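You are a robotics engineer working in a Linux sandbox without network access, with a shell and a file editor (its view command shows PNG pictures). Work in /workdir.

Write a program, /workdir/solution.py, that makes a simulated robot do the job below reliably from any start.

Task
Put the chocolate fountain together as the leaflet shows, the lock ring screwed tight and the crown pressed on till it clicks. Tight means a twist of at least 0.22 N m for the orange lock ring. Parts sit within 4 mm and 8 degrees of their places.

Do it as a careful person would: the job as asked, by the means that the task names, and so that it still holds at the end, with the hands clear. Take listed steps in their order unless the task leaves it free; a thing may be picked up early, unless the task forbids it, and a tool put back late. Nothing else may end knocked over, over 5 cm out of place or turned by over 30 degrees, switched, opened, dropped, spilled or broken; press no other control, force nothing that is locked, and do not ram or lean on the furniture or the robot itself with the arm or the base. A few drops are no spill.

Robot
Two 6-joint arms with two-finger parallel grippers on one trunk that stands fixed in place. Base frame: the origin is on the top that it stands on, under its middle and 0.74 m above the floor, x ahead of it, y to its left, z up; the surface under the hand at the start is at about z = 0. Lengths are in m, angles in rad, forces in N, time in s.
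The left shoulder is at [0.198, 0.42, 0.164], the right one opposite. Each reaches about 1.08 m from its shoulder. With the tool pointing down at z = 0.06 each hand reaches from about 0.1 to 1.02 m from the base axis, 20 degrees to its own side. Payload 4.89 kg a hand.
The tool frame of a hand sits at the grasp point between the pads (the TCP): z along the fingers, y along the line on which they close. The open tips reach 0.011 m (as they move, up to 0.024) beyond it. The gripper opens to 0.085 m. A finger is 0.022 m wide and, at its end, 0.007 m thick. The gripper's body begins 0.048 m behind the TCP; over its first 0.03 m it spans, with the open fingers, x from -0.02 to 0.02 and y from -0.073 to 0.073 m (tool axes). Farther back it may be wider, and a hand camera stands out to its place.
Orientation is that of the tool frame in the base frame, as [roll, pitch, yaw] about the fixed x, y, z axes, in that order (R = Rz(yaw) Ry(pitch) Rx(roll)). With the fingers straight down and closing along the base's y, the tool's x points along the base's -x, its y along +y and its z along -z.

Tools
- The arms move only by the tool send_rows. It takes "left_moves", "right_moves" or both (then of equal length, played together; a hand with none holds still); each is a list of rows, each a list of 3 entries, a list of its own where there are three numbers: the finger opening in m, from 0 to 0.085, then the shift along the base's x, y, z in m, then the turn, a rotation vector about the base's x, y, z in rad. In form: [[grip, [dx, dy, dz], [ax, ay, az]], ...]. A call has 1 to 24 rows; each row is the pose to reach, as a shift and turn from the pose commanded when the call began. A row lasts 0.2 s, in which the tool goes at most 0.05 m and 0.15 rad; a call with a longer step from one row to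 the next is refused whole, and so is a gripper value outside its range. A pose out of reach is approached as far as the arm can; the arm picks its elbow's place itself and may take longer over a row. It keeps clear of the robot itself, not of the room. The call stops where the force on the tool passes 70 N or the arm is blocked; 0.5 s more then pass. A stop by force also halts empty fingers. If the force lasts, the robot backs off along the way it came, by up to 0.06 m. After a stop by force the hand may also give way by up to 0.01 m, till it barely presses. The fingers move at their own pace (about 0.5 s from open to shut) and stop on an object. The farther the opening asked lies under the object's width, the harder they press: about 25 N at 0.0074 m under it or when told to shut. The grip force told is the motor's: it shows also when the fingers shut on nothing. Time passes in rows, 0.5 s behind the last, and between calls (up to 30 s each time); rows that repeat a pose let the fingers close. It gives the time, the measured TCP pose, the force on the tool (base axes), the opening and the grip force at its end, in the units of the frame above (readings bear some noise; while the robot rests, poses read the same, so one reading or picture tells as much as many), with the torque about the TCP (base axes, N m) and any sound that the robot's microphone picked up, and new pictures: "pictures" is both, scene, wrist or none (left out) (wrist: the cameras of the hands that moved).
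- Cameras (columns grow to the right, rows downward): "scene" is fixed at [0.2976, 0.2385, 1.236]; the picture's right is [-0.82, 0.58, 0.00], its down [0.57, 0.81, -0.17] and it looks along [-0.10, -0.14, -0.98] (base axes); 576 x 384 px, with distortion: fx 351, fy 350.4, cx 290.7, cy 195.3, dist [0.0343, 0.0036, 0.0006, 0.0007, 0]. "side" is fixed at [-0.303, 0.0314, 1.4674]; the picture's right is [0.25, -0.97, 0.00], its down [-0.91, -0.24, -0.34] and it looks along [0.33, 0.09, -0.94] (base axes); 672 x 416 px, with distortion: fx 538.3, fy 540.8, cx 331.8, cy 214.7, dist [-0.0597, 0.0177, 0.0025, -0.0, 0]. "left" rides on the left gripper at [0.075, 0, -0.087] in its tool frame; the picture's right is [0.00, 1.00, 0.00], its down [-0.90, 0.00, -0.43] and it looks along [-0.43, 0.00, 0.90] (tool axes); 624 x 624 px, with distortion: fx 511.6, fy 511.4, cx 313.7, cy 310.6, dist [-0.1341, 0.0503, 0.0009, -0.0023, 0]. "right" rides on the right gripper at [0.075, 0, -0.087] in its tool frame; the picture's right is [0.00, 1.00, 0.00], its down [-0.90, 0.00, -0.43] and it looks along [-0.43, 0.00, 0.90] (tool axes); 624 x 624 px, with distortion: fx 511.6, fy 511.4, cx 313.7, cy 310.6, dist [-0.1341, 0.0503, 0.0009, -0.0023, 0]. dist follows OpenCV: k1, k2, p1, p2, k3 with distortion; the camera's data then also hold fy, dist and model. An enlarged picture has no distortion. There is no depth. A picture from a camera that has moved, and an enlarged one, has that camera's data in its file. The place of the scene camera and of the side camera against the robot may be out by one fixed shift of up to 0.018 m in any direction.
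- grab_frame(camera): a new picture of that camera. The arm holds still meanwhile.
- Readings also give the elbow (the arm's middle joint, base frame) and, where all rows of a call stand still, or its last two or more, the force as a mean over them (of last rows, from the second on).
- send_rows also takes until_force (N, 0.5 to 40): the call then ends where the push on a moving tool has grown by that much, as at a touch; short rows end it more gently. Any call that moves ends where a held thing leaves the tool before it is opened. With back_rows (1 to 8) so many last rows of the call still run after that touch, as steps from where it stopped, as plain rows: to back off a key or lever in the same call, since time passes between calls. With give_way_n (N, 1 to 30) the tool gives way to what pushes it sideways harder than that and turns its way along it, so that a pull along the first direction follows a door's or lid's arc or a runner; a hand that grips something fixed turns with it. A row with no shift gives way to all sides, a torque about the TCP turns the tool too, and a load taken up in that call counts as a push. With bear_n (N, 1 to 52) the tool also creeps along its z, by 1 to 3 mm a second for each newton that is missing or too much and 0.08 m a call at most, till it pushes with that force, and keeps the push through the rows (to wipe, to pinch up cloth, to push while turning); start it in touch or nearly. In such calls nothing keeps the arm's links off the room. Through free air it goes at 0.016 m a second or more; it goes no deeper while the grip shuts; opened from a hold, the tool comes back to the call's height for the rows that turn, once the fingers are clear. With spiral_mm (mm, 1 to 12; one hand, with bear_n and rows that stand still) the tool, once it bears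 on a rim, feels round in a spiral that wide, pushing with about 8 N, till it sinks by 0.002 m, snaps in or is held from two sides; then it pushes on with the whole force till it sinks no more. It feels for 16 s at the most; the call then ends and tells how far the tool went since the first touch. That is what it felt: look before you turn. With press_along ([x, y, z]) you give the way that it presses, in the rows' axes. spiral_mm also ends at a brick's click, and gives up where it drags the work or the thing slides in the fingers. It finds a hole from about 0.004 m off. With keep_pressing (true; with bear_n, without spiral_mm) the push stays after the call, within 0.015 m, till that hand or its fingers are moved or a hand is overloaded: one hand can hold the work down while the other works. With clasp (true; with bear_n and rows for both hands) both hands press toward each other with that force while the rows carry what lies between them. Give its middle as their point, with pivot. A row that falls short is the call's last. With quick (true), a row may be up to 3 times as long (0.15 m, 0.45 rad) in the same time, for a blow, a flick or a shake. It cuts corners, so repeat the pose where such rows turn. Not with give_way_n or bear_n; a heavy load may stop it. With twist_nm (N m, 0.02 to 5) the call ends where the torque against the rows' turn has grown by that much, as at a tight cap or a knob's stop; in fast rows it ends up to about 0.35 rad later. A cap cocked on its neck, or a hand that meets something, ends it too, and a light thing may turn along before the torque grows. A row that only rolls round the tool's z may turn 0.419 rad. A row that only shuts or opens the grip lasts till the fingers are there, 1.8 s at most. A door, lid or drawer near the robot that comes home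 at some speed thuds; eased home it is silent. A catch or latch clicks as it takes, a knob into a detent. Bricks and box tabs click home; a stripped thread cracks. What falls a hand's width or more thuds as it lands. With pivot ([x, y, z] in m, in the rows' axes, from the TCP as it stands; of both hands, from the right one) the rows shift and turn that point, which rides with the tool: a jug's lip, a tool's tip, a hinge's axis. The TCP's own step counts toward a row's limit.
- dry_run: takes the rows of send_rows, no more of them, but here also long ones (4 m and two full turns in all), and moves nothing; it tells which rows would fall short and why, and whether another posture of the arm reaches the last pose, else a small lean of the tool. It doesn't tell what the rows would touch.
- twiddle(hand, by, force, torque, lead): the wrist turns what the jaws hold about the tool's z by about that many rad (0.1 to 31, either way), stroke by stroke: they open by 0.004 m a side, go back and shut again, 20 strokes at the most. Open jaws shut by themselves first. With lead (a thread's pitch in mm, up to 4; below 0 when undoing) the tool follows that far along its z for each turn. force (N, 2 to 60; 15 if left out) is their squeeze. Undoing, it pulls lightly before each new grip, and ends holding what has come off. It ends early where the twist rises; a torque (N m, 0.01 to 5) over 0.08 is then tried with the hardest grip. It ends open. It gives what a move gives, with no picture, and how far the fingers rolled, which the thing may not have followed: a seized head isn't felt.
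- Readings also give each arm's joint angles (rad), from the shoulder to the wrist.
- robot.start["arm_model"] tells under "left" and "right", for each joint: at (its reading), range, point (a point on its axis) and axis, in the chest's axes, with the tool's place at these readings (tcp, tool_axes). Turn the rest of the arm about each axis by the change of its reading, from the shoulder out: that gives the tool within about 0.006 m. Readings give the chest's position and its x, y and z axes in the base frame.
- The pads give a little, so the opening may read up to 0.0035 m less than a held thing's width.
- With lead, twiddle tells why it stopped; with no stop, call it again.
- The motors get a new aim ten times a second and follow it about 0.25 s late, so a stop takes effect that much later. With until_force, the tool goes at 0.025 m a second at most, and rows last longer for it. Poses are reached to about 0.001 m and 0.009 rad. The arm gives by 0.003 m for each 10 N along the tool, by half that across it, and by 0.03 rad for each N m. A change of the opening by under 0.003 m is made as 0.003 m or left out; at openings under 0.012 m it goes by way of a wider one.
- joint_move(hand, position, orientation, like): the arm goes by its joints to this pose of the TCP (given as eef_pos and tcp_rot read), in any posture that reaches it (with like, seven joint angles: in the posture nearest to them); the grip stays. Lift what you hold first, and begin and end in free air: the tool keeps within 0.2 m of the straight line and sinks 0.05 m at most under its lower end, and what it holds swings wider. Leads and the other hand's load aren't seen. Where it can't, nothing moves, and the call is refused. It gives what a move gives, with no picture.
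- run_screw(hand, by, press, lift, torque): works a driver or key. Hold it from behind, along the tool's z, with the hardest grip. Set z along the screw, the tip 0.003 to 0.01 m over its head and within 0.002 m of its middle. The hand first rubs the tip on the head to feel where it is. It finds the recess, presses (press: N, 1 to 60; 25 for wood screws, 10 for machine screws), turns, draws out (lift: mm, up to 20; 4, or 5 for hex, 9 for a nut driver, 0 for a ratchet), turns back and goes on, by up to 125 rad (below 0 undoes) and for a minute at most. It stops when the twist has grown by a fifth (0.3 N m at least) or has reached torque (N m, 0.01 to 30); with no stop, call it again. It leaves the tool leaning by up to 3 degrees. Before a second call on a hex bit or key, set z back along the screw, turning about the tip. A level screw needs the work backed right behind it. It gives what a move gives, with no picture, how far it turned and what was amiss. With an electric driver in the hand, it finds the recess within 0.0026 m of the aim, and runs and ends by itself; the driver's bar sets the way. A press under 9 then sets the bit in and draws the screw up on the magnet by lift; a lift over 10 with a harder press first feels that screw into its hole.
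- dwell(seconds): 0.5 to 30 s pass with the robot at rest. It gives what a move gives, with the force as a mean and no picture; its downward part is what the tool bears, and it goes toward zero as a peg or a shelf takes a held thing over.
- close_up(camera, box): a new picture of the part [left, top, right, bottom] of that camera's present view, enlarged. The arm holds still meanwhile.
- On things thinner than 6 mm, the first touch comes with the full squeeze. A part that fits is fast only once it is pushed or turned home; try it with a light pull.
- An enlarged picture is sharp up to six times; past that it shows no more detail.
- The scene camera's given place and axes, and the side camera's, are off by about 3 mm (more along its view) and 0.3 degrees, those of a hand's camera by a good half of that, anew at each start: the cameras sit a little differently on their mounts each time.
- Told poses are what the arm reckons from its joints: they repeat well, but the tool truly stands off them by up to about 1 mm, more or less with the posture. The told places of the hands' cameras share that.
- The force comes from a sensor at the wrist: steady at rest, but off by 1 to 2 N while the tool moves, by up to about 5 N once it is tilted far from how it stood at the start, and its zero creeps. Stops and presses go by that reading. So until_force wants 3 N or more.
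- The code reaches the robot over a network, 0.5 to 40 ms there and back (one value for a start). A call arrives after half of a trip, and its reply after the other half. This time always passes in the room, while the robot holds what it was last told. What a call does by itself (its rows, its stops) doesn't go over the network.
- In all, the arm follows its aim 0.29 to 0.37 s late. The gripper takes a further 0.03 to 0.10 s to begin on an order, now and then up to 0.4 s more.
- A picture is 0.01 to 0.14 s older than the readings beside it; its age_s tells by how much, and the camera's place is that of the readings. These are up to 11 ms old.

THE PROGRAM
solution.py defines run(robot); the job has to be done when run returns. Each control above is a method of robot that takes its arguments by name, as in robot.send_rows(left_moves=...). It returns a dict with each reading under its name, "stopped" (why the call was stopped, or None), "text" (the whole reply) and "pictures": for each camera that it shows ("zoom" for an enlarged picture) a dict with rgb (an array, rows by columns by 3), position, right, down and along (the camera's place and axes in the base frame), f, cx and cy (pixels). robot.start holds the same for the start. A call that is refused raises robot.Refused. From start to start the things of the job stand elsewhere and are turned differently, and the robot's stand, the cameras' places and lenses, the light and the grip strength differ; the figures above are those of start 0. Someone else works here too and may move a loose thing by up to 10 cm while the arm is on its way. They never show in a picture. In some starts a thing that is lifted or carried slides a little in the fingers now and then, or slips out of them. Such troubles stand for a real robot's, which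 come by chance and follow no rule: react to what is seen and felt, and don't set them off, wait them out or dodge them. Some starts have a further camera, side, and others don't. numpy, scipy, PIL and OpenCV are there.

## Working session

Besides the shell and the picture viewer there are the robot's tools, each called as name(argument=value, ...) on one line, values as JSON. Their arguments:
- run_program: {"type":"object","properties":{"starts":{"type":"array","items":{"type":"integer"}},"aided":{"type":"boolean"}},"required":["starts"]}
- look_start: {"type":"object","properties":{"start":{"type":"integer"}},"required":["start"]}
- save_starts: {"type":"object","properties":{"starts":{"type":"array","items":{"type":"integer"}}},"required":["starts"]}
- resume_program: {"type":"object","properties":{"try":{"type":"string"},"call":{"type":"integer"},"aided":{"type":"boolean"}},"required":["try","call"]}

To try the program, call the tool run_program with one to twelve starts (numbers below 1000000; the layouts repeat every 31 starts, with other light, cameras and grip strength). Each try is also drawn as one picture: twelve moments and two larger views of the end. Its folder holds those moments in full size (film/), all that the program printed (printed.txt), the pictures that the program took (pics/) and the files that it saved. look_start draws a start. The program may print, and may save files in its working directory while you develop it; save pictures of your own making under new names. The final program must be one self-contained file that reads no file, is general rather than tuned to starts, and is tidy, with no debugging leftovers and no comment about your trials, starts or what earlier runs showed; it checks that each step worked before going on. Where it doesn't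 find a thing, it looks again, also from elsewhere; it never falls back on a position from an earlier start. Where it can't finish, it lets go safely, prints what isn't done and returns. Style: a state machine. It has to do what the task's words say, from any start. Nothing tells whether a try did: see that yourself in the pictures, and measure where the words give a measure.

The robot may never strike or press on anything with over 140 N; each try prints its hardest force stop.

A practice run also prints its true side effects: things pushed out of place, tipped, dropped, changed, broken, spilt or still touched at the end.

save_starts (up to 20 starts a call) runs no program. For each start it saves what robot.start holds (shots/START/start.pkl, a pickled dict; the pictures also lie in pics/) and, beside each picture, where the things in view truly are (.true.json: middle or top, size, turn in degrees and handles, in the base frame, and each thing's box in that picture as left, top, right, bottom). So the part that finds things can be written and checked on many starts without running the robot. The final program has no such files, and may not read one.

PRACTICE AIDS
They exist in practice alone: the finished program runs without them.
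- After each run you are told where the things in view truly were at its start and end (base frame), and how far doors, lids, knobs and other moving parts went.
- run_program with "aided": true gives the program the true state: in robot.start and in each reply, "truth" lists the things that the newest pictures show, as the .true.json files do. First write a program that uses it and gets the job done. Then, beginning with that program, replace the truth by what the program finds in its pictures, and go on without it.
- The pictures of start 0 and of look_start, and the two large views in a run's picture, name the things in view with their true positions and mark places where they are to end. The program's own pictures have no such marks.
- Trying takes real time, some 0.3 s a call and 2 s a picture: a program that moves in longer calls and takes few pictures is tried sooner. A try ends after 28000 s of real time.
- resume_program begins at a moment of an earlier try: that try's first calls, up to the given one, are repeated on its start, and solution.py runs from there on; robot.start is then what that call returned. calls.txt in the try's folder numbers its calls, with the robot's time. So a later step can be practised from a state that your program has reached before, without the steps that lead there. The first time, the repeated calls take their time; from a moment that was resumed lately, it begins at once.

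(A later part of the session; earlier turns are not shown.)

```bash
cd /workdir; cat src/00_head.py src/10_parts.py
```

```text
"""Puts the chocolate fountain together as its leaflet shows.

The hand cameras find the parts and measure them by fitting their outlines. A model of both arms and of the
room chooses grips and paths. Force, sound and a further look check each step. The job itself is the state
machine `Assembly` at the end of this file. Lengths are in m and angles in rad, unless marked as mm.
"""
from collections import Counter
from copy import copy
from dataclasses import dataclass, field, replace
from functools import cached_property
from itertools import islice, zip_longest

import cv2
import numpy as np
from scipy.spatial.transform import Rotation, Slerp

MM = 0.001
UP = np.array([0.0, 0.0, 1.0])


# ---------------------------------------------------------------------------------------------------- geometry

def length(v):
    return np.linalg.norm(v, axis=-1)


def unit(v):
    return v / np.maximum(length(v), 1e-12)[..., None]


def dot(a, b):
    return np.sum(a * b, axis=-1)


def flat(v):
    """A point or a direction without its height."""
    return np.array([v[0], v[1], 0.0])


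def turn(rotvec):
    return Rotation.from_rotvec(rotvec).as_matrix()


def rotvec_of(matrix):
    return Rotation.from_matrix(matrix).as_rotvec()


def circle(count):
    """Unit vectors spread evenly round the z axis."""
    angle = 2 * np.pi * (np.arange(count) + 0.5) / count
    return np.stack([np.cos(angle), np.sin(angle), 0 * angle], axis=1)


def square(reach, pitch):
    """A level grid of points round the origin."""
    steps = np.arange(pitch / 2 - reach, reach, pitch)
    return np.array([(x, y, 0.0) for x in steps for y in steps])


def segment_distance(points, starts, ends):
    """Distances (..., points, segments) from points (..., points, 3) to segments (..., segments, 3)."""
    run = (ends - starts)[..., None, :, :]
    offset = points[..., :, None, :] - starts[..., None, :, :]
    share = np.clip(dot(offset, run) / (dot(run, run) + 1e-12), 0, 1)
    return length(offset - share[..., None] * run)


@dataclass(frozen=True, eq=False)
class Pose:
    """A place p with axes R (as columns)."""
    p: np.ndarray
    R: np.ndarray = field(default_factory=lambda: np.eye(3))

    @staticmethod
    def along(p, axis):
        """The pose at p whose z lies along the axis."""
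        hinge = np.cross(UP, axis)
        angle = np.arctan2(length(hinge), axis[2])
        return Pose(np.array(p, float), turn(angle * (unit(hinge) if length(hinge) > 1e-9 else np.eye(3)[0])))

    @property
    def axis(self):
        return self.R[:, 2]

    @property
    def lean(self):
        return float(np.arccos(np.clip(self.R[2, 2], -1, 1)))

    @property
    def stands(self):
        return self.lean < 0.7

    @property
    def lies(self):
        return 0.7 <= self.lean < 2.6

    def outward(self, local):
        return self.p + np.asarray(local) @ self.R.T

    def inward(self, points):
        return (np.asarray(points) - self.p) @ self.R

    def carry(self, local):
        """Where a pose given in this one's axes is."""
        return Pose(self.outward(local.p), self.R @ local.R)

    def relate(self, other):
        """Another pose in this one's axes."""
        return Pose(self.inward(other.p), self.R.T @ other.R)

    @property
    def inverse(self):
        return Pose(-self.p @ self.R, self.R.T)

    def shifted(self, shift):
        return Pose(self.p + shift, self.R)

    def raised(self, height):
        return self.shifted(height * UP)


ORIGIN = Pose(np.zeros(3))


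def tool_axes(yaw, tilt=0.0):
    """Fingers down, the camera trailing behind the heading. A negative tilt brings it over the fingertips."""
    return turn(yaw * UP) @ turn([0.0, -tilt, 0.0]) @ np.diag([-1.0, 1.0, -1.0])


# --------------------------------------------------------------------------------------------------- the parts

class Solid:
    """A solid of revolution round z. Each profile is a closed, anticlockwise row of (radius, height) in m."""

    GRAIN = 0.2 * MM
    CREASE = np.cos(np.radians(24))
    MIDDLE = 0.45

    def __init__(self, profiles, ripple=0.0):
        """The ripple tells how far the real shape strays from a round one."""
        self.profiles, self.ripple = profiles, ripple
        self.corners = np.vstack(profiles)
        self.runs = np.vstack([np.roll(profile, -1, axis=0) - profile for profile in profiles])
        self.normals = unit(self.runs[:, ::-1] * [1, -1])
        runs_before = np.vstack([profile - np.roll(profile, 1, axis=0) for profile in profiles])
        self.normals_before = unit(runs_before[:, ::-1] * [1, -1])
        self.radius, self.height = self.corners.max(axis=0)
        self.raster = np.zeros((int(self.height / self.GRAIN) + 4, int(self.radius / self.GRAIN) + 4), np.uint8)
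        for profile in profiles:
            cv2.fillPoly(self.raster, [np.round(profile / self.GRAIN + [0, 1]).astype(np.int32)], 1)

    @property
    def slender(self):
        return self.height > 2 * self.radius

    @cached_property
    def steps(self):
        """Radii and heights of a few cylinders, standing on its foot, that cover it."""
        levels = np.array([0, 0.25, 0.45, 0.6, 1]) * self.height
        radii = [np.flatnonzero(self.raster[int(level / self.GRAIN):].any(axis=0)).max() * self.GRAIN for level in levels[:-1]]
        return list(dict(zip(radii, levels[1:])).items())

    def middle(self, pose):
        """Where its centre of mass is, roughly."""
        return pose.outward(self.MIDDLE * self.height * UP)

    def _middle_height(self, dip):
        return ((self.corners - [0, self.MIDDLE * self.height]) @ [np.cos(dip), np.sin(dip)]).max()

    @cached_property
    def dip(self):
        """How steeply its axis runs down toward its top when it lies on its side."""
        return min(np.radians(np.arange(-15, 15, 0.1)), key=self._middle_height)

    def tipped(self, heading, dip):
        """Its pose on the table with its middle over the origin, and its axis dipping toward the heading."""
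        axis = np.cos(dip) * heading - np.sin(dip) * UP
        return Pose.along(self._middle_height(dip) * UP - self.MIDDLE * self.height * axis, axis)

    def lying(self, heading):
        return self.tipped(heading, self.dip)

    @property
    def upside_down(self):
        return Pose(self.height * UP, turn([0, np.pi, 0]))

    def blocks(self, eye, points):
        """Does the solid lie between the eye and each of the points? All are in the solid's own axes."""
        middle = self.height / 2 * UP
        ball = np.hypot(self.radius, self.height / 2)
        rays = unit(eye - points)
        nearest = dot(middle - points, rays)
        first = np.maximum(nearest - ball, 0.0)
        steps = np.minimum(first[:, None] + np.arange(0, 2 * ball, 0.8 * MM), length(eye - points)[:, None])
        x, y, z = (points[:, [i]] + steps * rays[:, [i]] for i in range(3))
        rows = np.clip(z / self.GRAIN + 1.5, 0, self.raster.shape[0] - 1).astype(int)
        columns = np.minimum(np.hypot(x, y) / self.GRAIN + 0.5, self.raster.shape[1] - 1).astype(int)
        return self.raster[rows, columns].any(axis=1)

    def _round_samples(self, eye, spots, count):
        """Points round the circles through (radius, height) spots: the spots' indices and the outward ways."""
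        counts = (count * np.sqrt(spots[:, 0] / 0.02)).astype(int) // 2 * 2
        facing = turn(np.arctan2(eye[1], eye[0]) * UP)
        return np.repeat(np.arange(len(spots)), counts), np.vstack([circle(n) for n in counts]) @ facing.T

    @staticmethod
    def _in_space(pairs, outward):
        return pairs[:, :1] * outward + pairs[:, 1:] * UP

    def outline(self, eye, count):
        """Points and tangents of the edges that show from the eye, about count of them round a 20 mm circle."""
        index, outward = self._round_samples(eye, self.corners, count)
        points = self._in_space(self.corners[index], outward)
        after, before = (self._in_space(normals[index], outward) for normals in (self.normals, self.normals_before))
        lit = [dot(normal, eye - points) > 0 for normal in (after, before)]
        shows = (lit[0] != lit[1]) | (lit[0] & (dot(after, before) < self.CREASE))
        creases = points[shows], np.cross(UP, outward[shows]), unit(after + before)[shows]

        counts = np.round(length(self.runs) * count / 0.126).astype(int) * (np.abs(self.normals[:, 0]) > 0.3)
        index = np.repeat(np.arange(len(counts)), counts)
        share = np.concatenate([(np.arange(n) + 0.5) / max(n, 1) for n in counts])
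        spots = self.corners[index] + share[:, None] * self.runs[index]
        slope = self.normals[index, 1] / self.normals[index, 0]
        cosine = (spots[:, 0] - slope * (eye[2] - spots[:, 1])) / (length(eye[:2]) + 1e-9)
        grazed = np.tile(np.flatnonzero(np.abs(cosine) < 0.97), 2)
        angle = np.arctan2(eye[1], eye[0]) + np.arccos(cosine[grazed]) * np.repeat([1, -1], len(grazed) // 2)
        outward = np.stack([np.cos(angle), np.sin(angle), 0 * angle], axis=1)
        limbs = [self._in_space(pairs, outward)
                 for pairs in (spots[grazed], unit(self.runs)[index[grazed]], self.normals[index[grazed]])]

        points, tangents, normals = (np.vstack(both) for both in zip(creases, limbs))
        free = ~self.blocks(eye, points + 0.5 * MM * normals)
        return points[free], tangents[free]

    def surface(self, eye):
        """Points on the faces that show from the eye."""
        counts = np.round(length(self.runs) / (5 * MM) + 0.15).astype(int)
        face = np.repeat(np.arange(len(counts)), counts)
        share = np.concatenate([(np.arange(n) + 0.5) / max(n, 1) for n in counts])
        spots = self.corners[face] + share[:, None] * self.runs[face]
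        index, outward = self._round_samples(eye, spots, 14)
        points, normals = (self._in_space(pairs[index], outward) for pairs in (spots, self.normals[face]))
        facing = dot(normals, unit(eye - points)) > 0.35
        return points[facing][~self.blocks(eye, (points + 0.5 * MM * normals)[facing])]


@dataclass(eq=False)
class Part:
    """A part of the fountain. Heights are counted from its own foot, except for seat."""
    name: str
    colour: str
    solid: Solid
    seat: float                 # the height of its foot above the table once it is fitted
    grip_width: float = 0.0
    grip_low: float = 0.0       # the fingertips go down to here
    mouth: float = 0.0          # the height of its foot above the table when it first meets the fountain

    @property
    def floors(self):
        """The heights at which it can stand when loose."""
        return {AUGER: [BLOCK_FLOOR], COLUMN: [0.0, BLOCK_FLOOR]}.get(self, [0.0])

    @property
    def tumbles(self):
        """The poses at the origin in which a small part can come to rest after a fall, other than upright."""
        poses = [self.solid.lying(heading) for heading in circle(16)]
        return {RING: poses[:8], CROWN: poses + [self.solid.upside_down]}.get(self, [])


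def make_part(name, colour, profile, *sizes, ripple=0.0):
    """A part from figures in mm."""
    return Part(name, colour, Solid([np.array(profile, float) * MM], ripple * MM), *(size * MM for size in sizes))


def tier_profile(bore, skirt, top):
    """A collar with a domed skirt round it."""
    collar, dome = bore + 4.7, top - 14
    curve = [(collar + (skirt - collar) * share, dome * (1 - share ** 2.7)) for share in np.linspace(1, 0, 9)]
    lining = [(r - 1.5, z - 1.5) for r, z in curve[-2:0:-1]] + [(skirt - 2, 0)]
    return curve + [(collar, top - 0.6), (collar - 0.6, top), (bore, top), (bore, top - 16.5)] + lining


BASE = make_part("base", "dark", [
    (0, 0), (74.8, 0), (71.8, 49.8), (20, 55), (20, 90.8), (18.9, 92), (17.3, 92), (16.4, 91), (16.4, 72), (5.4, 72),
    (5.4, 58), (0, 58)], 0)
BASIN = make_part("basin", "steel", [
    (21, 0), (76, 0), (85, 31.1), (82.8, 31.1), (76.6, 6.2), (24, 2), (24, 22), (20.4, 22)], 55, 48, 8, 92)
RING = make_part("lock ring", "orange", [(20.4, 0), (26.5, 0), (26.5, 14), (20.4, 14)], 77, 53.7, 2.5, 92)
AUGER = make_part("auger", "white", [
    (0, 0), (4, 0), (4, 25), (7.9, 35), (7.9, 121), (5, 129), (5, 151), (0, 151)], 58, 10, 133, 92)
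COLUMN = make_part("column", "steel", [
    (8.5, 0), (15.8, 0), (16, 20), (21, 20), (21, 48), (18, 51), (18, 80), (15, 83), (15, 108), (12, 111), (12, 132),
    (10.8, 132.3), (10, 142), (8.5, 142)], 72, 23.5, 112, 209)
LARGE_TIER = make_part("large tier", "steel", tier_profile(18.3, 65.8, 36), 103.3, 45.6, 24, 214)
MEDIUM_TIER = make_part("medium tier", "steel", tier_profile(15.3, 52.9, 33), 138, 39.6, 21, 214)
SMALL_TIER = make_part("small tier", "steel", tier_profile(12.3, 40.8, 30), 169, 33.6, 18, 214)
CROWN = make_part("crown", "purple", [
    (11, 0), (15.9, 0), (15.6, 11), (20.4, 24), (18.4, 24), (12.6, 12), (10.9, 8)], 204, 41.3, 3, 214, ripple=0.7)

BLOCK_FLOOR = 6 * MM        # the floor of the drying block's holes
LEAFLET_ORDER = [BASE, BASIN, RING, AUGER, COLUMN, LARGE_TIER, MEDIUM_TIER, SMALL_TIER, CROWN]


def stacked(parts):
    """The fountain that parts make when they sit in their places."""
    solid = Solid([profile + [0, part.seat] for part in parts for profile in part.solid.profiles])
    return Part("fountain", parts[:2][-1].colour, solid, 0.0)
```

```bash
cd /workdir; cat src/15_vision.py src/20_robot_model.py
```

```text
# ------------------------------------------------------------------------------------------------------ seeing

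FOUND = 0.85                # the least merit of a match that is taken for real from close by


class Lens:
    def __init__(self, picture):
        self.focal = np.array([picture["f"], picture.get("fy", picture["f"])])
        self.centre = np.array([picture["cx"], picture["cy"]])
        self.distortion = np.array(picture.get("dist", np.zeros(5)), float)
        self.shape = picture["rgb"].shape[:2]

    def project(self, points):
        """The pixels (column, row) of points in the camera's axes."""
        x, y = np.moveaxis(np.clip(points[..., :2] / np.maximum(points[..., 2:], 1e-6), -1.3, 1.3), -1, 0)
        k1, k2, p1, p2, k3 = self.distortion
        r2 = x * x + y * y
        stretch = 1 + r2 * (k1 + r2 * (k2 + r2 * k3))
        bent = [x * stretch + 2 * p1 * x * y + p2 * (r2 + 2 * x * x), y * stretch + 2 * p2 * x * y + p1 * (r2 + 2 * y * y)]
        return np.stack(bent, axis=-1) * self.focal + self.centre

    def rays(self, pixels):
        """Directions, in the camera's axes, that these pixels look along."""
        rays = np.ones((len(pixels), 3))
        rays[:, :2] = 0
        for _ in range(8):
            rays[:, :2] += (pixels - self.project(rays)) / self.focal
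        return unit(rays)


def nearest(pixels, shape):
    """The rows and columns of the nearest pixels; beyond the picture's border, those at the border."""
    return tuple(np.clip(pixels[..., 1 - i] + 0.5, 0, shape[i] - 1).astype(int) for i in (0, 1))


def pick(image, pixels):
    return image[nearest(pixels, image.shape)]


def colour_masks(rgb):
    """Which pixels have which colour. The green table serves as the reference for the camera's tint."""
    light = np.log(cv2.GaussianBlur(rgb.astype(np.float32), (0, 0), 1.2) + 6)
    red, blue = light[..., 0] - light[..., 1], light[..., 2] - light[..., 1]
    table = (red < -0.11) & (blue < 0.02) & (blue > red - 0.02)
    level = light[..., 1] - (np.median(light[table][:, 1]) if table.sum() > 500 else 4.5)
    orange = (red > 0.55) & (blue < -0.3)
    purple = (blue > 0.3) & (red > -0.1)
    plain = ~(table | orange | purple)
    return {"table": table & (level > -1.0), "orange": orange, "purple": purple, "dark": plain & (level < -0.1),
            "steel": plain & (level > -0.45), "white": plain & (level > -0.1) & (red < 0.3) & (blue > -0.36)}


@dataclass
class Match:
    """Where a solid was seen, and which share of its edges and of its faces looked as they should."""
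    pose: Pose
    edges: float = 0.0
    colour: float = 0.0
    doubt: float = np.inf       # how far its place may be off

    @property
    def merit(self):
        return self.edges + 0.5 * self.colour

    @property
    def confirms(self):
        """Is it good enough for a thing that was expected about there?"""
        return self.merit > FOUND or self.edges > 0.6


class View:
    """A picture, the pose of its camera, and the mask of those pixels that the robot does not hide."""

    WAYS = 8
    EDGE = 0.03

    def __init__(self, lens, camera, rgb, clear):
        self.lens, self.camera, self.rgb, self.clear = lens, camera, rgb, clear
        self.colours = colour_masks(rgb)
        self.light = cv2.GaussianBlur(np.log(rgb.astype(np.float32) + 20), (0, 0), 0.8)

    def project(self, points):
        return self.lens.project(self.camera.inward(points))

    def pixel_size(self, point):
        return length(point - self.camera.p) / self.lens.focal[0]

    @cached_property
    def reduced(self):
        """The same view with a third of the pixels each way."""
        rgb, hidden = (cv2.resize(image, None, fx=1 / 3, fy=1 / 3, interpolation=cv2.INTER_AREA)
                       for image in (self.rgb, 255 * (~self.clear).astype(np.uint8)))
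        (f, fy), (cx, cy) = self.lens.focal / 3, (self.lens.centre - 1) / 3
        lens = Lens({"rgb": rgb, "f": f, "fy": fy, "cx": cx, "cy": cy, "dist": self.lens.distortion})
        return View(lens, self.camera, rgb, hidden == 0)

    @cached_property
    def edge_maps(self):
        """For each way that an edge may face: near 1 close to such an edge, near 0 on plain or busy ground."""
        by_column, by_row = (cv2.Sobel(self.light, cv2.CV_32F, *order, scale=1 / 8) for order in ((1, 0), (0, 1)))
        angles = np.pi * np.arange(self.WAYS, dtype=np.float32) / self.WAYS
        slopes = np.array([length(by_column * np.cos(a) + by_row * np.sin(a)) for a in angles])
        edges = np.clip((slopes - 1.6 * np.roll(slopes, self.WAYS // 2, axis=0) - 0.01) / (1.5 * self.EDGE), 0, 1)
        spread = np.array([cv2.dilate(edge, np.ones((3, 3))) for edge in edges])
        return (spread - 0.6 * np.roll(spread, self.WAYS // 2, axis=0)) * self.clear

    def _outline(self, solid, pose, spacing):
        """Edge points, some pixels apart, and the ways across them in the picture."""
        count = np.clip(0.126 / (spacing * self.pixel_size(pose.p)), 16, 480 / spacing)
        points, tangents = solid.outline(pose.inward(self.camera.p), count)
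        points = pose.outward(points)
        along = unit(self.project(points + 0.2 * MM * tangents @ pose.R.T) - self.project(points))
        return points, along[:, ::-1] * [-1, 1]

    def search(self, solid, colour, pose, shifts):
        """The best match of the solid at this pose, moved by one of the shifts."""
        points, across = self._outline(solid, pose, 10)
        ways = np.round(np.arctan2(across[:, 1], across[:, 0]) * self.WAYS / np.pi).astype(int) % self.WAYS
        pixels = self.project(points + shifts[:, None])
        rows, columns = nearest(pixels, self.clear.shape)
        edges = self._share(self.edge_maps[ways, rows, columns], self.clear[rows, columns])
        best = np.argsort(-edges)[:12]
        colours = self._colour_contrast(solid, colour, pose, points, shifts[best])
        choice = np.argmax(edges[best] + 0.5 * colours)
        return Match(pose.shifted(shifts[best[choice]]), edges[best[choice]], colours[choice])

    @staticmethod
    def _share(good, shown):
        """The good share of what shows. It counts for less where little shows."""
        return (good * shown).sum(axis=-1) / np.maximum(shown.sum(axis=-1), 0.35 * shown.shape[-1] + 1)

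    def _colour_contrast(self, solid, colour, pose, outline, shifts):
        """The share of the solid's faces that has the colour, less the share of its surroundings that has it."""
        faces = self.project(pose.outward(solid.surface(pose.inward(self.camera.p))) + shifts[:, None])
        hull = cv2.convexHull(self.project(outline).astype(np.float32))[:, 0]
        hull = np.vstack([hull, hull[:1]])
        gone = np.r_[0, np.cumsum(length(np.diff(hull, axis=0)))]
        rim = np.column_stack([np.interp(np.arange(40) * gone[-1] / 40, gone, side) for side in hull.T])
        rim += 6 * unit(np.roll(rim, -1, axis=0) - np.roll(rim, 1, axis=0))[:, ::-1] * [1, -1]
        around = rim + (self.project(pose.p + shifts) - self.project(pose.p))[:, None]
        inside, outside = (self._share(pick(self.colours[colour], pixels), pick(self.clear, pixels))
                           for pixels in (faces, around))
        return inside - outside

    def _edge_offsets(self, pixels, across, reach):
        """How far the nearest clear edge lies from each pixel, and how clear it is (0 to 1)."""
        steps = np.arange(-reach - 1, reach + 1.1, 0.5)
        lines = (pixels[:, None] + steps[:, None] * across[:, None]).astype(np.float32)
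        light = cv2.remap(self.light, lines, None, cv2.INTER_LINEAR, borderMode=cv2.BORDER_REPLICATE)
        slope = length(light[:, 2:] - light[:, :-2])
        before, here, after = slope[:, :-2], slope[:, 1:-1], slope[:, 2:]
        merit = np.sqrt(here) * ((here >= before) & (here > after)) * np.exp(-(steps[2:-2] / reach) ** 2)
        best = np.arange(len(pixels)), merit.argmax(axis=1)
        vertex = 0.25 * (after - before)[best] / np.maximum((2 * here - before - after)[best], 1e-6)
        strength = np.clip(here[best] / self.EDGE - 0.6, 0, 1) * (merit[best] > 0)
        return steps[2:-2][best[1]] + np.clip(vertex, -0.25, 0.25), strength

    def fit(self, solid, colour, pose, shifts, turns=(), pivot=0.0):
        """Lay the solid's outline on the picture's edges.

        The solid is free to move along the shifts, and to turn by the turns about the point of its axis at the
        height pivot. The length of each of these vectors tells how much is to be expected.
        """
        shifts, turns = np.reshape(shifts, (-1, 3)), np.reshape(turns, (-1, 3))
        gone = np.zeros(len(shifts) + len(turns))
        for reach in (5, 4, 3, 2, 2, 2):
            points, across = self._outline(solid, pose, 4)
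            pixels = self.project(points)
            shown = pick(self.clear, pixels)
            if shown.sum() < 20:
                return Match(pose)
            offsets, strength = self._edge_offsets(pixels, across, reach)
            hinge = pose.outward(pivot * UP)
            motions = [shift + 0 * points for shift in shifts] + [np.cross(axis, points - hinge) for axis in turns]
            effects = np.stack([dot(self.project(points + 0.01 * m) - pixels, across) * 100 for m in motions], axis=1)
            step = 0 * gone
            for _ in range(4):
                misses = offsets - effects @ step
                weights = 0.3 * shown * strength / (1 + (misses / (0.3 * reach)) ** 2)
                firmness = effects.T @ (weights[:, None] * effects) + np.eye(len(gone))
                step = np.linalg.solve(firmness, effects.T @ (weights * offsets) - gone)
            gone += step
            spin = turn(step[len(shifts):] @ turns)
            pose = Pose(hinge + spin @ (pose.p - hinge) + step[:len(shifts)] @ shifts, spin @ pose.R)
        spread = shifts.T @ np.linalg.inv(firmness)[:len(shifts), :len(shifts)] @ shifts
        return Match(pose, self._share(strength * (np.abs(misses) < 1), shown),
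                     self._colour_contrast(solid, colour, pose, points, np.zeros((1, 3)))[0], np.sqrt(np.trace(spread)))

    def scan(self, part, rest, cells):
        """Matches, the best first, of a part that rests on one of the table's cells as it does at the origin."""
        mark = rest.outward(0.8 * part.solid.height * UP)
        reach = int(0.7 * min(part.solid.radius, 0.03) / self.pixel_size(cells.mean(axis=0) + mark)) + 5
        coloured = cv2.blur((self.colours[part.colour] & self.clear).astype(np.float32), (2 * reach + 1,) * 2) > 0.1
        cells = cells[pick(coloured & self.clear, self.project(cells + mark))]
        tiles = np.round(cells / 0.06)
        matches = []
        for tile in np.unique(tiles, axis=0):
            inside = cells[np.all(tiles == tile, axis=1)]
            middle = inside.mean(axis=0)
            shifts = (inside[:, None] - middle + square(0.005, 0.0025)).reshape(-1, 3)
            matches.append(self.search(part.solid, part.colour, rest.shifted(middle), shifts))
        return sorted(matches, key=lambda match: -match.merit)

    def scan_lying(self, part, cells):
        """Matches, the best first, of a slender part that lies on one of the table's cells."""
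        solid, coloured = part.solid, self.colours[part.colour] & self.clear
        middles = cells + 0.8 * solid.radius * UP
        middles = middles[pick(coloured, self.project(middles))]
        streaks = []
        for heading in circle(72)[:36] if len(middles) else ():
            line = middles[:, None] + np.linspace(-0.42, 0.42, 7)[:, None] * solid.height * heading
            on, left, right = (pick(coloured, self.project(line + side * np.cross(UP, heading))).mean(axis=1)
                               for side in (0, solid.radius + 0.008, -solid.radius - 0.008))
            merits = on - np.maximum(left, right)
            streaks.append((merits.max(), flat(middles[merits.argmax()]), heading))
        streaks.sort(key=lambda streak: -streak[0])
        matches = [self.search(solid, part.colour, solid.lying(way).shifted(middle), square(0.024, 0.002))
                   for merit, middle, heading in streaks[:8] if merit > 0.5 for way in (heading, -heading)]
        return sorted(matches, key=lambda match: -match.merit)

    def locate(self, solid, colour, poses, shifts, turns=(), pivot=0.0, reach=0.012):
        """Search round the poses along the first two of the shifts, then fit the best match."""
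        coarse = self.reduced if self.pixel_size(poses[0].p) < 0.8 * MM else self
        steps = square(reach, 1.3 * coarse.pixel_size(poses[0].p))[:, :2] @ unit(np.array(shifts[:2]))
        match = max((coarse.search(solid, colour, pose, steps) for pose in poses), key=lambda match: match.merit)
        for view in (coarse, self if solid.ripple < 2 * self.pixel_size(poses[0].p) else coarse):
            match = view.fit(solid, colour, match.pose, shifts, turns, pivot)
        return match

    def locate_resting(self, part, pose):
        """A loose part that rests in about this pose. A slender one may lean in its hole, or be propped up."""
        solid, spot = part.solid, flat(part.solid.middle(pose))
        sliding, middle = np.diag([3, 3, 0.2]) * MM, solid.MIDDLE * solid.height

        def locate(poses, *freedom):
            return self.locate(solid, part.colour, poses, *freedom, pivot=middle)

        if pose.lies:
            step = min(4 * MM / solid.height, 0.1)
            headings = [turn(angle * UP) @ unit(flat(pose.axis)) for angle in np.arange(-3, 4) * step]
            plain = locate([solid.lying(way).shifted(spot) for way in headings], sliding, [step * UP])
        elif pose.stands:
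            plain = max((locate([Pose(spot + floor * UP)], sliding) for floor in part.floors), key=lambda match: match.merit)
        else:
            plain = locate([solid.upside_down.shifted(spot)], sliding)
        if not solid.slender or plain.pose.stands and plain.pose.p[2] < BLOCK_FLOOR / 2:
            return plain
        if pose.lies:
            heading = unit(flat(plain.pose.axis))
            poses = [solid.tipped(way, dip).shifted(spot) for way in headings[1::2] for dip in np.arange(-7, 8) * 0.06]
            askew = locate(poses, 3 * MM * np.eye(3), [step * UP, 0.04 * np.cross(UP, heading)])
        else:
            axes = [unit(UP + slope) for slope in square(0.105, 0.03) if length(slope) < 0.11]
            poses = [Pose.along(spot + (BLOCK_FLOOR + middle) * UP - middle * axis, axis) for axis in axes]
            askew = locate(poses, sliding, 0.02 * np.eye(3)[:2])
        return askew if askew.edges > plain.edges + 0.05 else plain


# ------------------------------------------------------------------------------------------ the robot's shape

SHOULDER_HEIGHT, UPPER_ARM, FOREARM, WRIST_SIDE, WRIST_LINK, HAND_LENGTH = 0.164, 0.425, 0.392, 0.134, 0.1, 0.2422
JOINT_MARGIN = 0.06
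FULL_OPENING = 0.085
PAD_HALF_WIDTH = 0.011
GAZE = 0.22                 # the middle of what the fingers leave free of a picture lies this far from the tool's z

# The outline (x, z) of the hand's underside between the fingers, in the tool frame.
UNDERSIDE = np.array([(-0.055, -0.082), (-0.02, -0.078), (-0.02, -0.048), (0.02, -0.048), (0.02, -0.078), (0.098, -0.078)])

# The camera mast between the arms as capsules (starts, ends, radii): its foot, its neck, its pole and its plate.
MAST = (np.array([[(0, 0, 0), (0, 0, 0.03), (0, 0, 0.09)] + [(-0.15, y, 0.099) for y in (-0.018, 0, 0.018)]]),
        np.array([[(0, 0, 0.03), (0, 0, 0.07), (-0.22, 0, 1)] + [(0.066, y, 0.099) for y in (-0.018, 0, 0.018)]]),
        np.array([0.053, 0.04, 0.025, 0.012, 0.012, 0.012]))


def fingertip(opening):
    """How far the fingertips reach beyond the TCP: the fingers swing on links 57 mm long."""
    return 0.011 + 0.94 * (np.sqrt(0.05715 ** 2 - (opening / 2 - 0.0049) ** 2) - 0.043)


def hand_spheres(opening):
    """Spheres (x, y, z, radius) that cover the hand, in the tool frame."""
    half, tip = opening / 2, fingertip(opening)
    spheres = [(0, 0, z, 0.04) for z in (-0.125, -0.16, -0.2)]
    spheres += [(0.081, 0, -0.098, 0.024), (0.05, 0, -0.112, 0.015), (-0.04, 0, -0.1, 0.026), (0, 0, -0.072, 0.024)]
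    for side in (-1, 1):
        spheres += [(0, side * 0.03, -0.072, 0.024), (0, side * 0.055, -0.068, 0.022),
                    (0, side * (half / 2 + 0.037), -0.046, 0.02), (0, side * (half + 0.02), tip - 0.046, 0.018),
                    (0, side * (half + 0.006), tip - 0.022, 0.014), (0.006, side * (half + 0.003), tip - 0.005, 0.007),
                    (-0.006, side * (half + 0.003), tip - 0.005, 0.007)]
    return np.array(spheres)


def finger_blocks(opening):
    """The corners of convex blocks that cover the fingers, in the tool frame."""
    half, tip = opening / 2, fingertip(opening)
    sections = [(0.012, [(half - 0.001, tip + 0.001), (half + 0.009, tip + 0.001), (half - 0.001, -0.06),
                         (half + 0.02, -0.06)]),
                (0.014, [(half + 0.004, tip - 0.012), (half + 0.016, tip - 0.012), (half + 0.02, tip - 0.04),
                         (half + 0.004, tip - 0.04)]),
                (0.02, [(half, tip - 0.04), (half + 0.028, tip - 0.036), (half / 2 + 0.058, -0.046), (0.075, -0.07),
                        (0.004, -0.06)])]
    return [np.array([(x, side * y, z) for y, z in section for x in (-depth, depth)])
            for depth, section in sections for side in (-1, 1)]


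class Kinematics:
    """One six-joint arm in its working posture: elbow up, wrist outward. The two arms mirror each other."""

    def __init__(self, model):
        self.foot = flat(model["point"][0])
        self.mirror = -np.sign(self.foot[1])
        self.limits = self.six(model["range"])

    @staticmethod
    def six(values):
        """The robot tells of seven joints, of which the third is fixed."""
        return np.delete(np.array(values, float), 2, axis=0)

    def _heading(self, q1):
        ahead = np.stack([np.cos(q1), self.mirror * np.sin(q1), 0 * q1], axis=-1)
        return ahead, self.mirror * np.cross(UP, ahead)

    def solve(self, places, axes):
        """Joint angles (n, 6) for tool poses; a row is NaN where its pose is out of reach."""
        tool_x, tool_z = axes[..., 0], axes[..., 2]
        wrist = places - HAND_LENGTH * tool_z - self.foot
        with np.errstate(invalid="ignore"):
            q1 = (np.arctan2(self.mirror * wrist[:, 1], wrist[:, 0])
                  - np.arcsin((WRIST_SIDE / length(wrist[:, :2]))))
            ahead, side = self._heading(q1)
            dip = np.arctan2(-dot(tool_z, ahead), -tool_z[..., 2])
            link = np.cos(dip)[:, None] * ahead - np.sin(dip)[:, None] * UP
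            out = dot(wrist, ahead) - WRIST_LINK * np.cos(dip)
            high = wrist[:, 2] - SHOULDER_HEIGHT + WRIST_LINK * np.sin(dip)
            q3 = np.arccos((out ** 2 + high ** 2 - UPPER_ARM ** 2 - FOREARM ** 2) / (2 * UPPER_ARM * FOREARM))
            q2 = np.arctan2(out, high) - np.arctan2(FOREARM * np.sin(q3), UPPER_ARM + FOREARM * np.cos(q3))
            q5 = np.arccos(dot(tool_z, side))
            q6 = np.arctan2(-self.mirror * dot(tool_x, np.cross(tool_z, link)), -dot(tool_x, link))
        q = np.stack([q1, q2, q3, q2 + q3 - dip, q5, q6], axis=1)
        usable = np.all((q > self.limits[:, 0] + JOINT_MARGIN) & (q < self.limits[:, 1] - JOINT_MARGIN), axis=1)
        usable &= (length(wrist[:, :2]) > WRIST_SIDE + 0.012) & (q3 > 0.25) & (np.abs(q5 - np.pi / 2) < 1.25)
        q[~usable] = np.nan
        return q

    def solve_poses(self, poses):
        return self.solve(np.array([pose.p for pose in poses]), np.array([pose.R for pose in poses]))

    def forward(self, q):
        """Tool places, tool axes and the links' capsules (starts, ends, radii) for joint angles (n, 6).

        The capsules are: foot, base, shoulder, upper arm, forearm, elbow and the two wrist links.
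        """
        q1, q2, q3, q4, q5, q6 = (q[:, [i]] for i in range(6))
        ahead, side = self._heading(q1[:, 0])
        foot = self.foot + 0 * ahead
        shoulder = foot + SHOULDER_HEIGHT * UP
        elbow = shoulder + UPPER_ARM * (np.sin(q2) * ahead + np.cos(q2) * UP)
        wrist = elbow + FOREARM * (np.sin(q2 + q3) * ahead + np.cos(q2 + q3) * UP)
        dip = q2 + q3 - q4
        link = np.cos(dip) * ahead - np.sin(dip) * UP
        tool_z = np.cos(q5) * side - np.sin(q5) * (np.sin(dip) * ahead + np.cos(dip) * UP)
        tool_x = -np.cos(q6) * link - self.mirror * np.sin(q6) * np.cross(tool_z, link)
        knee = wrist + WRIST_SIDE * side
        places = knee + WRIST_LINK * link + HAND_LENGTH * tool_z
        capsules = [(foot, foot + 0.02 * UP, 0.075), (foot + 0.06 * UP, foot + 0.184 * UP, 0.06),
                    (shoulder + 0.038 * side, shoulder + 0.158 * side, 0.06),
                    (shoulder + 0.138 * side, elbow + 0.138 * side, 0.05),
                    (elbow + 0.007 * side, wrist + 0.007 * side, 0.038),
                    (elbow + 0.02 * side, elbow + 0.155 * side, 0.06),
                    (wrist - 0.013 * side, wrist + 0.127 * side, 0.04),
                    (knee - 0.01 * link, knee + 0.11 * link, 0.04)]
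        starts, ends, radii = zip(*capsules)
        axes = np.stack([tool_x, np.cross(tool_z, tool_x), tool_z], axis=2)
        return places, axes, (np.stack(starts, axis=1), np.stack(ends, axis=1), np.array(radii))


def beads(capsules, which, count):
    """Spheres strung along some of the capsules: centres (n, spheres, 3) and radii."""
    starts, ends, radii = capsules
    share = np.linspace(0, 1, count)[None, None, :, None]
    centres = starts[:, which, None] * (1 - share) + ends[:, which, None] * share
    return centres.reshape(len(starts), -1, 3), np.repeat(radii[which], count)


def gaps_to_capsules(centres, radii, capsules, which=slice(None)):
    """The least gap (n,) between spheres and capsules."""
    starts, ends, thickness = capsules
    distance = segment_distance(centres, starts[:, which], ends[:, which])
    return (distance - radii[:, None] - thickness[which]).min(axis=(1, 2))


def screened(eye, points, centres, radii):
    """Does one of the spheres lie between the eye and each of the points?"""
    along = unit(points - eye) @ (centres - eye).T
    near = dot(centres - eye, centres - eye) - along ** 2 < radii ** 2
    return np.any(near & (along > 0) & (along < length(points - eye)[:, None]), axis=1)
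```

```bash
cd /workdir; cat src/30_room.py src/40_arm.py
```

```text
# --------------------------------------------------------------------------------------- the room and paths

LEAFLET_WIDTH, LEAFLET_DEPTH, LEAFLET_HEIGHT = 0.42, 0.193, 0.265
CLUTTER_HEIGHT = 0.16       # nothing loose on the table is taller


@dataclass
class Room:
    """What an arm has to keep clear of, apart from itself."""
    other_arm: tuple            # its capsules
    posts: np.ndarray           # upright cylinders on the table: x, y, radius, height
    leaflet: Pose               # the middle of its lower edge, x pointing away from the robot; or None
    bounds: np.ndarray          # the least and the greatest x and y

    def gaps(self, centres, radii):
        """The least gap (n,) between spheres and the things on the table or the walls."""
        gap = np.minimum(centres[..., :2] - self.bounds[0], self.bounds[1] - centres[..., :2]).min(axis=-1)
        if len(self.posts):
            beside = length(centres[..., None, :2] - self.posts[:, :2]) - self.posts[:, 2]
            above = centres[..., None, 2] - self.posts[:, 3]
            outside = np.hypot(np.maximum(beside, 0), np.maximum(above, 0))
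            gap = np.minimum(gap, (outside + np.minimum(np.maximum(beside, above), 0)).min(axis=-1))
        if self.leaflet is not None:
            x, y, z = np.moveaxis(self.leaflet.inward(centres), -1, 0)
            face = (z * LEAFLET_DEPTH - x * LEAFLET_HEIGHT) / np.hypot(LEAFLET_DEPTH, LEAFLET_HEIGHT)
            sides = [face, -x, x - LEAFLET_DEPTH, z - LEAFLET_HEIGHT, np.abs(y) - LEAFLET_WIDTH / 2 - 0.01]
            gap = np.minimum(gap, np.max(sides, axis=0))
        return (gap - radii).min(axis=1)

    def spare(self, spheres, mast, other_arm, things):
        """The room (n,) that spheres have beyond these margins."""
        return np.min([gaps_to_capsules(*spheres, MAST) - mast, gaps_to_capsules(*spheres, self.other_arm) - other_arm,
                       self.gaps(*spheres) - things], axis=0)


class Planner:
    """Tells how much room one arm has in given postures, and finds paths between them."""

    LINK_MARGIN = 0.033

    def __init__(self, kinematics, room, hand_room, opening, load=None):
        """The hand's room lacks those things that the hand is meant to work on."""
        self.kinematics, self.room, self.hand_room = kinematics, room, hand_room
        self.hand = hand_spheres(opening)
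        self.load = np.zeros((0, 4)) if load is None else load

    def clearance(self, q):
        """The room to spare (n,) beyond the needed margins; below zero, a posture is not allowed."""
        spare = np.full(len(q), -1.0)
        valid = np.flatnonzero(~np.isnan(q[:, 0]))
        for first in range(0, len(valid), 400):
            rows = valid[first:first + 400]
            spare[rows] = self._clearance(q[rows])
        return spare

    def _clearance(self, q):
        places, axes, own = self.kinematics.forward(q)
        hand, load = ((places[:, None] + np.einsum("nij,kj->nki", axes, spheres[:, :3]), spheres[:, 3])
                      for spheres in (self.hand, self.load))
        wrist = beads(own, [6, 7], 5)
        links = beads(own, [2, 3, 4, 5], 7)
        gaps = [gaps_to_capsules(*hand, own, slice(0, 5)) - 0.026,
                gaps_to_capsules(*wrist, own, slice(0, 4)) - 0.045,
                (hand[0][..., 2] - hand[1])[:, hand[1] > 0.015].min(axis=1) - 0.008,
                (wrist[0][..., 2] - wrist[1]).min(axis=1) - 0.045]
        gaps += [self.hand_room.spare(hand, mast=0.008, other_arm=0.035, things=0.005),
                 self.room.spare(wrist, mast=0.035, other_arm=0.045, things=0.03),
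                 self.room.spare(links, mast=0.045, other_arm=0.045, things=self.LINK_MARGIN)]
        if len(self.load):
            gaps += [gaps_to_capsules(*load, own, slice(0, 5)) - 0.02,
                     self.hand_room.spare(load, mast=0.0, other_arm=0.02, things=0.004)]
        return np.min(gaps, axis=0)

    def clearance_of(self, poses):
        return self.clearance(self.kinematics.solve_poses(poses))

    def barred(self, a, b):
        """Does something by the arm's foot keep its shoulder from swinging between the postures a and b?"""
        headings = np.arange(-np.pi, np.pi, 0.03)
        shoulders = beads(self.kinematics.forward(np.outer(headings, np.eye(6)[0]))[2], [2], 7)
        blocked = headings[self.room.gaps(*shoulders) < self.LINK_MARGIN - 0.001]
        low, high = np.minimum(a[..., 0], b[..., 0]) + 0.1, np.maximum(a[..., 0], b[..., 0]) - 0.1
        return np.searchsorted(blocked, low) < np.searchsorted(blocked, high)

    def _upright_leg(self, q, height):
        """The postures on the way straight up from q to a height."""
        places, axes, _ = self.kinematics.forward(q[None])
        rise = height - places[0, 2]
        if rise < 0.005:
            return q[None]
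        steps = np.linspace(0, rise, int(rise / 0.012) + 2)[1:, None]
        leg = self.kinematics.solve(places + steps * UP, np.repeat(axes, len(steps), axis=0))
        return np.unwrap(np.vstack([q, leg]), axis=0)

    @staticmethod
    def _swing(a, b):
        weight = np.array([1.0, 1.0, 1.0, 0.6, 0.6, 0.3])
        return np.linspace(a, b, int(np.max(np.abs(b - a) * weight) / 0.025) + 2)

    def _lowest(self, q):
        places, axes, _ = self.kinematics.forward(q)
        spheres = np.vstack([self.hand, self.load])
        return (places[:, None, 2] + axes[:, 2] @ spheres[:, :3].T - spheres[:, 3]).min(axis=1)

    def route(self, start, goal):
        """Postures (n, 6) that lead up from start, across and down to goal; or None."""
        if self.barred(start, goal):
            return None
        ends = np.array([start, goal])
        near_ends = np.minimum(self.clearance(ends) - 0.003, 0.0)
        top = self.kinematics.forward(ends)[0][:, 2].max()
        legs = []
        for height in [top] + [h for h in (0.16, 0.22, 0.28, 0.34, 0.4, 0.46, 0.52) if h > top + 0.02]:
            up, down = self._upright_leg(start, height), self._upright_leg(goal, height)
            if self.clearance(up).min() >= near_ends[0] and self.clearance(down).min() >= near_ends[1]:
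                legs.append((up, down))
        legs.append((start[None], goal[None]))
        for wanted in (0.02, 0.0):
            for up, down in legs:
                across = self._swing(up[-1], down[-1])
                if self._passable(across, wanted):
                    return np.vstack([up, across, down[::-1]])
        for via in self._detours(start, goal):
            for up, down in legs[::-2]:
                first, second = self._swing(up[-1], via), self._swing(via, down[-1])
                if self._passable(first, 0.0) and self._passable(second, 0.0):
                    return np.vstack([up, first, second, down[::-1]])
        return None

    def _passable(self, q, wanted):
        """Is there the wanted room all along? Close to its ends a swing may be as tight and low as they are."""
        places = self.kinematics.forward(q)[0]
        gone = np.stack([length(places - places[end]) + 0.1 * np.abs(q - q[end]).max(axis=1) for end in (0, -1)])
        lowest = self._lowest(q)
        if np.any(lowest < np.minimum(CLUTTER_HEIGHT + 0.015, (lowest[[0, -1], None] - 0.03 + 0.5 * gone).min(axis=0))):
            return False
        spare = self.clearance(q)
        return np.all(spare >= np.minimum(wanted, (spare[[0, -1], None] - 0.004 + 0.1 * gone).min(axis=0)))

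    def _detours(self, start, goal):
        """Free postures to pass through, those that lengthen the way least first."""
        spread = np.array([0.7, 0.4, 0.4, 0.5, 0.4, 0.8])
        q = (start + goal) / 2 + spread * np.random.default_rng(0).normal(size=(500, 6))
        q = self.kinematics.solve(*self.kinematics.forward(q)[:2])
        q = q[self.clearance(q) > 0.02]
        return q[np.argsort(length(q - start) + length(q - goal))][:40]


# ------------------------------------------------------------------------------------------------------ an arm

class Setback(Exception):
    """A step did not go as meant."""


@dataclass
class Hold:
    """A part between the fingers."""
    part: Part
    pose: Pose                  # its pose in the tool frame
    rest: Pose                  # the pose in which it is to be put down, were that at the origin

    def spheres(self):
        """Spheres (x, y, z, radius) that cover the part, in the tool frame."""
        solid = self.part.solid
        if solid.slender:
            radius = solid.radius
            centres = np.linspace(radius, solid.height - radius, 9)[:, None] * UP
        else:
            radius = solid.height / 2
            centres = (solid.radius - 0.7 * radius) * circle(16) + radius * UP
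        return np.column_stack([self.pose.outward(centres), np.full(len(centres), radius)])

    def tool_for(self, foot, yaw):
        """The tool pose, with this heading, that holds the part as it would rest on a point."""
        tool = self.rest.carry(self.pose.inverse)
        return Pose(foot, turn((yaw - np.arctan2(-tool.R[0, 1], tool.R[1, 1])) * UP)).carry(tool)

    def shortfall(self):
        """How far above its seat a tier has to be let go, lest the hand meet the top of the column."""
        if self.part.mouth < COLUMN.seat + COLUMN.solid.height - MM:
            return 0.0
        outline = np.concatenate(np.linspace(UNDERSIDE[:-1], UNDERSIDE[1:], 30))
        points = self.pose.inward(np.insert(outline, 1, 0.0, axis=1))
        lowest = points[length(points[:, :2]) < 0.016, 2].min(initial=1.0)
        return max(self.part.mouth + 3 * MM - lowest - self.part.seat, 0.0)


def camera_of(picture):
    axes = np.stack([picture["right"], picture["down"], picture["along"]], axis=1)
    return Pose(np.array(picture["position"], float), Rotation.from_matrix(axes).as_matrix())


class Arm:
    """One arm with its fingers and its camera."""

    ROW_SHIFT, ROW_TURN, ROW_TIME, ROWS = 0.043, 0.125, 0.2, 24
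    COARSE = 4                  # masks are worked out for every so many pixels

    def __init__(self, robot, name):
        self.robot, self.name = robot, name
        self.reply = robot.start
        self.kinematics = Kinematics(robot.start["arm_model"][name])
        self.grip = FULL_OPENING
        self.hold = None
        self.sounds = ""
        picture = robot.start["pictures"][name]
        self.lens = Lens(picture)
        self.mount = self.pose.relate(camera_of(picture))
        self.calibrated = False
        rows, columns = np.mgrid[tuple(slice(self.COARSE / 2 - 0.5, size, self.COARSE) for size in self.lens.shape)]
        self.rays = self.lens.rays(np.column_stack([columns.ravel(), rows.ravel()])).reshape(*rows.shape, 3)

    def read(self, what):
        return np.array(self.reply[f"{self.name}_{what}"], float)

    @property
    def pose(self):
        return Pose(self.read("eef_pos"), Rotation.from_euler("xyz", self.read("tcp_rot")).as_matrix())

    @property
    def joints(self):
        return Kinematics.six(self.read("joint angles"))

    @property
    def opening(self):
        return float(np.clip(self.read("grip_width"), 0, FULL_OPENING))

    @property
    def yaw(self):
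        across = self.pose.R[:, 1]
        return np.arctan2(-across[0], across[1])

    @property
    def held_pose(self):
        return self.pose.carry(self.hold.pose)

    def grips(self, width):
        """Is something of this width between the shut fingers?"""
        return self.opening > width - 0.005

    def way_to(self, pose):
        """How far the joint that turns most has to turn to reach the pose."""
        return np.abs(self.kinematics.solve_poses([pose]) - self.joints).max()

    def handiest(self, poses, costs):
        """The poses of finite cost, the cheap and near ones first."""
        costs = costs + 0.06 * np.nan_to_num(np.abs(self.kinematics.solve_poses(poses) - self.joints)).sum(axis=1)
        return [poses[i] for i in np.argsort(costs) if costs[i] < np.inf]

    def send(self, rows, **options):
        """Send rows of (shift, turn). Tells why the call was stopped, if it was."""
        moves = [[self.grip, np.round(shift, 5).tolist(), np.round(spin, 5).tolist()] for shift, spin in rows]
        self.reply = self.robot.send_rows(**{f"{self.name}_moves": moves}, **options)
        self.sounds += str(self.reply.get("heard") or "")
        return self.reply["stopped"]

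    def stand(self, rows, **options):
        return self.send([(np.zeros(3), np.zeros(3))] * rows, **options)

        self.grip = float(np.clip(opening, 0, FULL_OPENING))
        self.stand(2)

    def follow(self, poses, pace=1.0, **options):
        """Go through the poses in turn, starting and ending gently. Tells why it was stopped, if it was."""
        poses = [self.pose] + poses
        places = np.array([pose.p for pose in poses])
        axes = Rotation.from_matrix([pose.R for pose in poses])
        legs = np.maximum(length(np.diff(places, axis=0)) / self.ROW_SHIFT,
                          (axes[1:] * axes[:-1].inv()).magnitude() / self.ROW_TURN)
        gone = np.r_[0, np.cumsum(legs / pace + 1e-6)]
        ends = np.linspace(0, gone[-1], int(gone[-1] / (self.ROWS - 4)) + 2)
        for begin, end in zip(ends, ends[1:]):
            count = int(end - begin) + (3 if end - begin > 0.5 else 1)
            speeds = np.minimum(np.minimum(np.arange(1, count + 1), np.arange(count, 0, -1)), 2)
            marks = np.minimum(begin + (end - begin) * np.cumsum(speeds) / speeds.sum(), end)
            start = self.pose
            shifts = np.column_stack([np.interp(marks, gone, places[:, i]) for i in range(3)]) - start.p
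            spins = (Slerp(gone, axes)(marks) * Rotation.from_matrix(start.R).inv()).as_rotvec()
            stopped = self.send(zip(shifts, spins), **options)
            if stopped:
                return stopped
            if length(self.pose.p - start.p - shifts[-1]) > 0.008 or length(
                    rotvec_of(turn(spins[-1]) @ start.R @ self.pose.R.T)) > 0.05:
                raise Setback(f"the {self.name} arm fell short of its aim")
        return None

    def move(self, poses, pace=1.0):
        """Follow poses through free air."""
        stopped = self.follow(poses, pace)
        if stopped:
            raise Setback(f"the {self.name} arm was stopped: {stopped}")

    def feel(self, pose, speed, force):
        """Go slowly to a pose, or till a touch. Tells whether there was one."""
        stopped = self.follow([pose], speed * self.ROW_TIME / self.ROW_SHIFT, until_force=force)
        if stopped and "as was asked" not in stopped:
            raise Setback(f"the {self.name} arm was stopped: {stopped}")
        return bool(stopped)

    def unshaded(self):
        """The mask of those pixels that neither the fingers nor what they hold can hide."""
        shade = np.zeros(self.lens.shape, np.uint8)
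        for corners in finger_blocks(self.opening):
            pixels = self.lens.project(self.mount.inward(corners))
            cv2.fillConvexPoly(shade, cv2.convexHull(np.round(pixels).astype(np.int32)), 1)
        shade[[0, -1]] = shade[:, [0, -1]] = 1
        return cv2.dilate(shade, np.ones((7, 7))) == 0

    def enlarged(self, coarse_mask):
        """A mask over the camera's rays as one over its pixels, with a margin."""
        mask = cv2.dilate(coarse_mask.reshape(self.rays.shape[:2]).astype(np.uint8), np.ones((3, 3)))
        return cv2.resize(mask, self.lens.shape[::-1], interpolation=cv2.INTER_NEAREST) > 0

    def past_load(self):
        """The mask of those pixels that look past, or through the bore of, the part in the hand."""
        if self.hold is None:
            return np.ones(self.lens.shape, bool)
        camera = self.hold.pose.relate(self.mount)
        far = camera.outward(0.4 * self.rays.reshape(-1, 3))
        pieces = [self.hold.part.solid.blocks(camera.p, piece) for piece in np.array_split(far, 12)]
        return ~self.enlarged(np.concatenate(pieces))

    def view(self, clear):
        """The picture of the last reply."""
        return View(self.lens, self.pose.carry(self.mount), self.reply["pictures"][self.name]["rgb"], clear)

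    def gazing(self, point, distance, yaw, slant):
        """The tool pose from which the camera looks at a point, slanting forward from the vertical."""
        axes = tool_axes(yaw, slant - GAZE)
        return Pose(point - distance * tool_axes(yaw, slant)[:, 2] - axes @ self.mount.p, axes)
```

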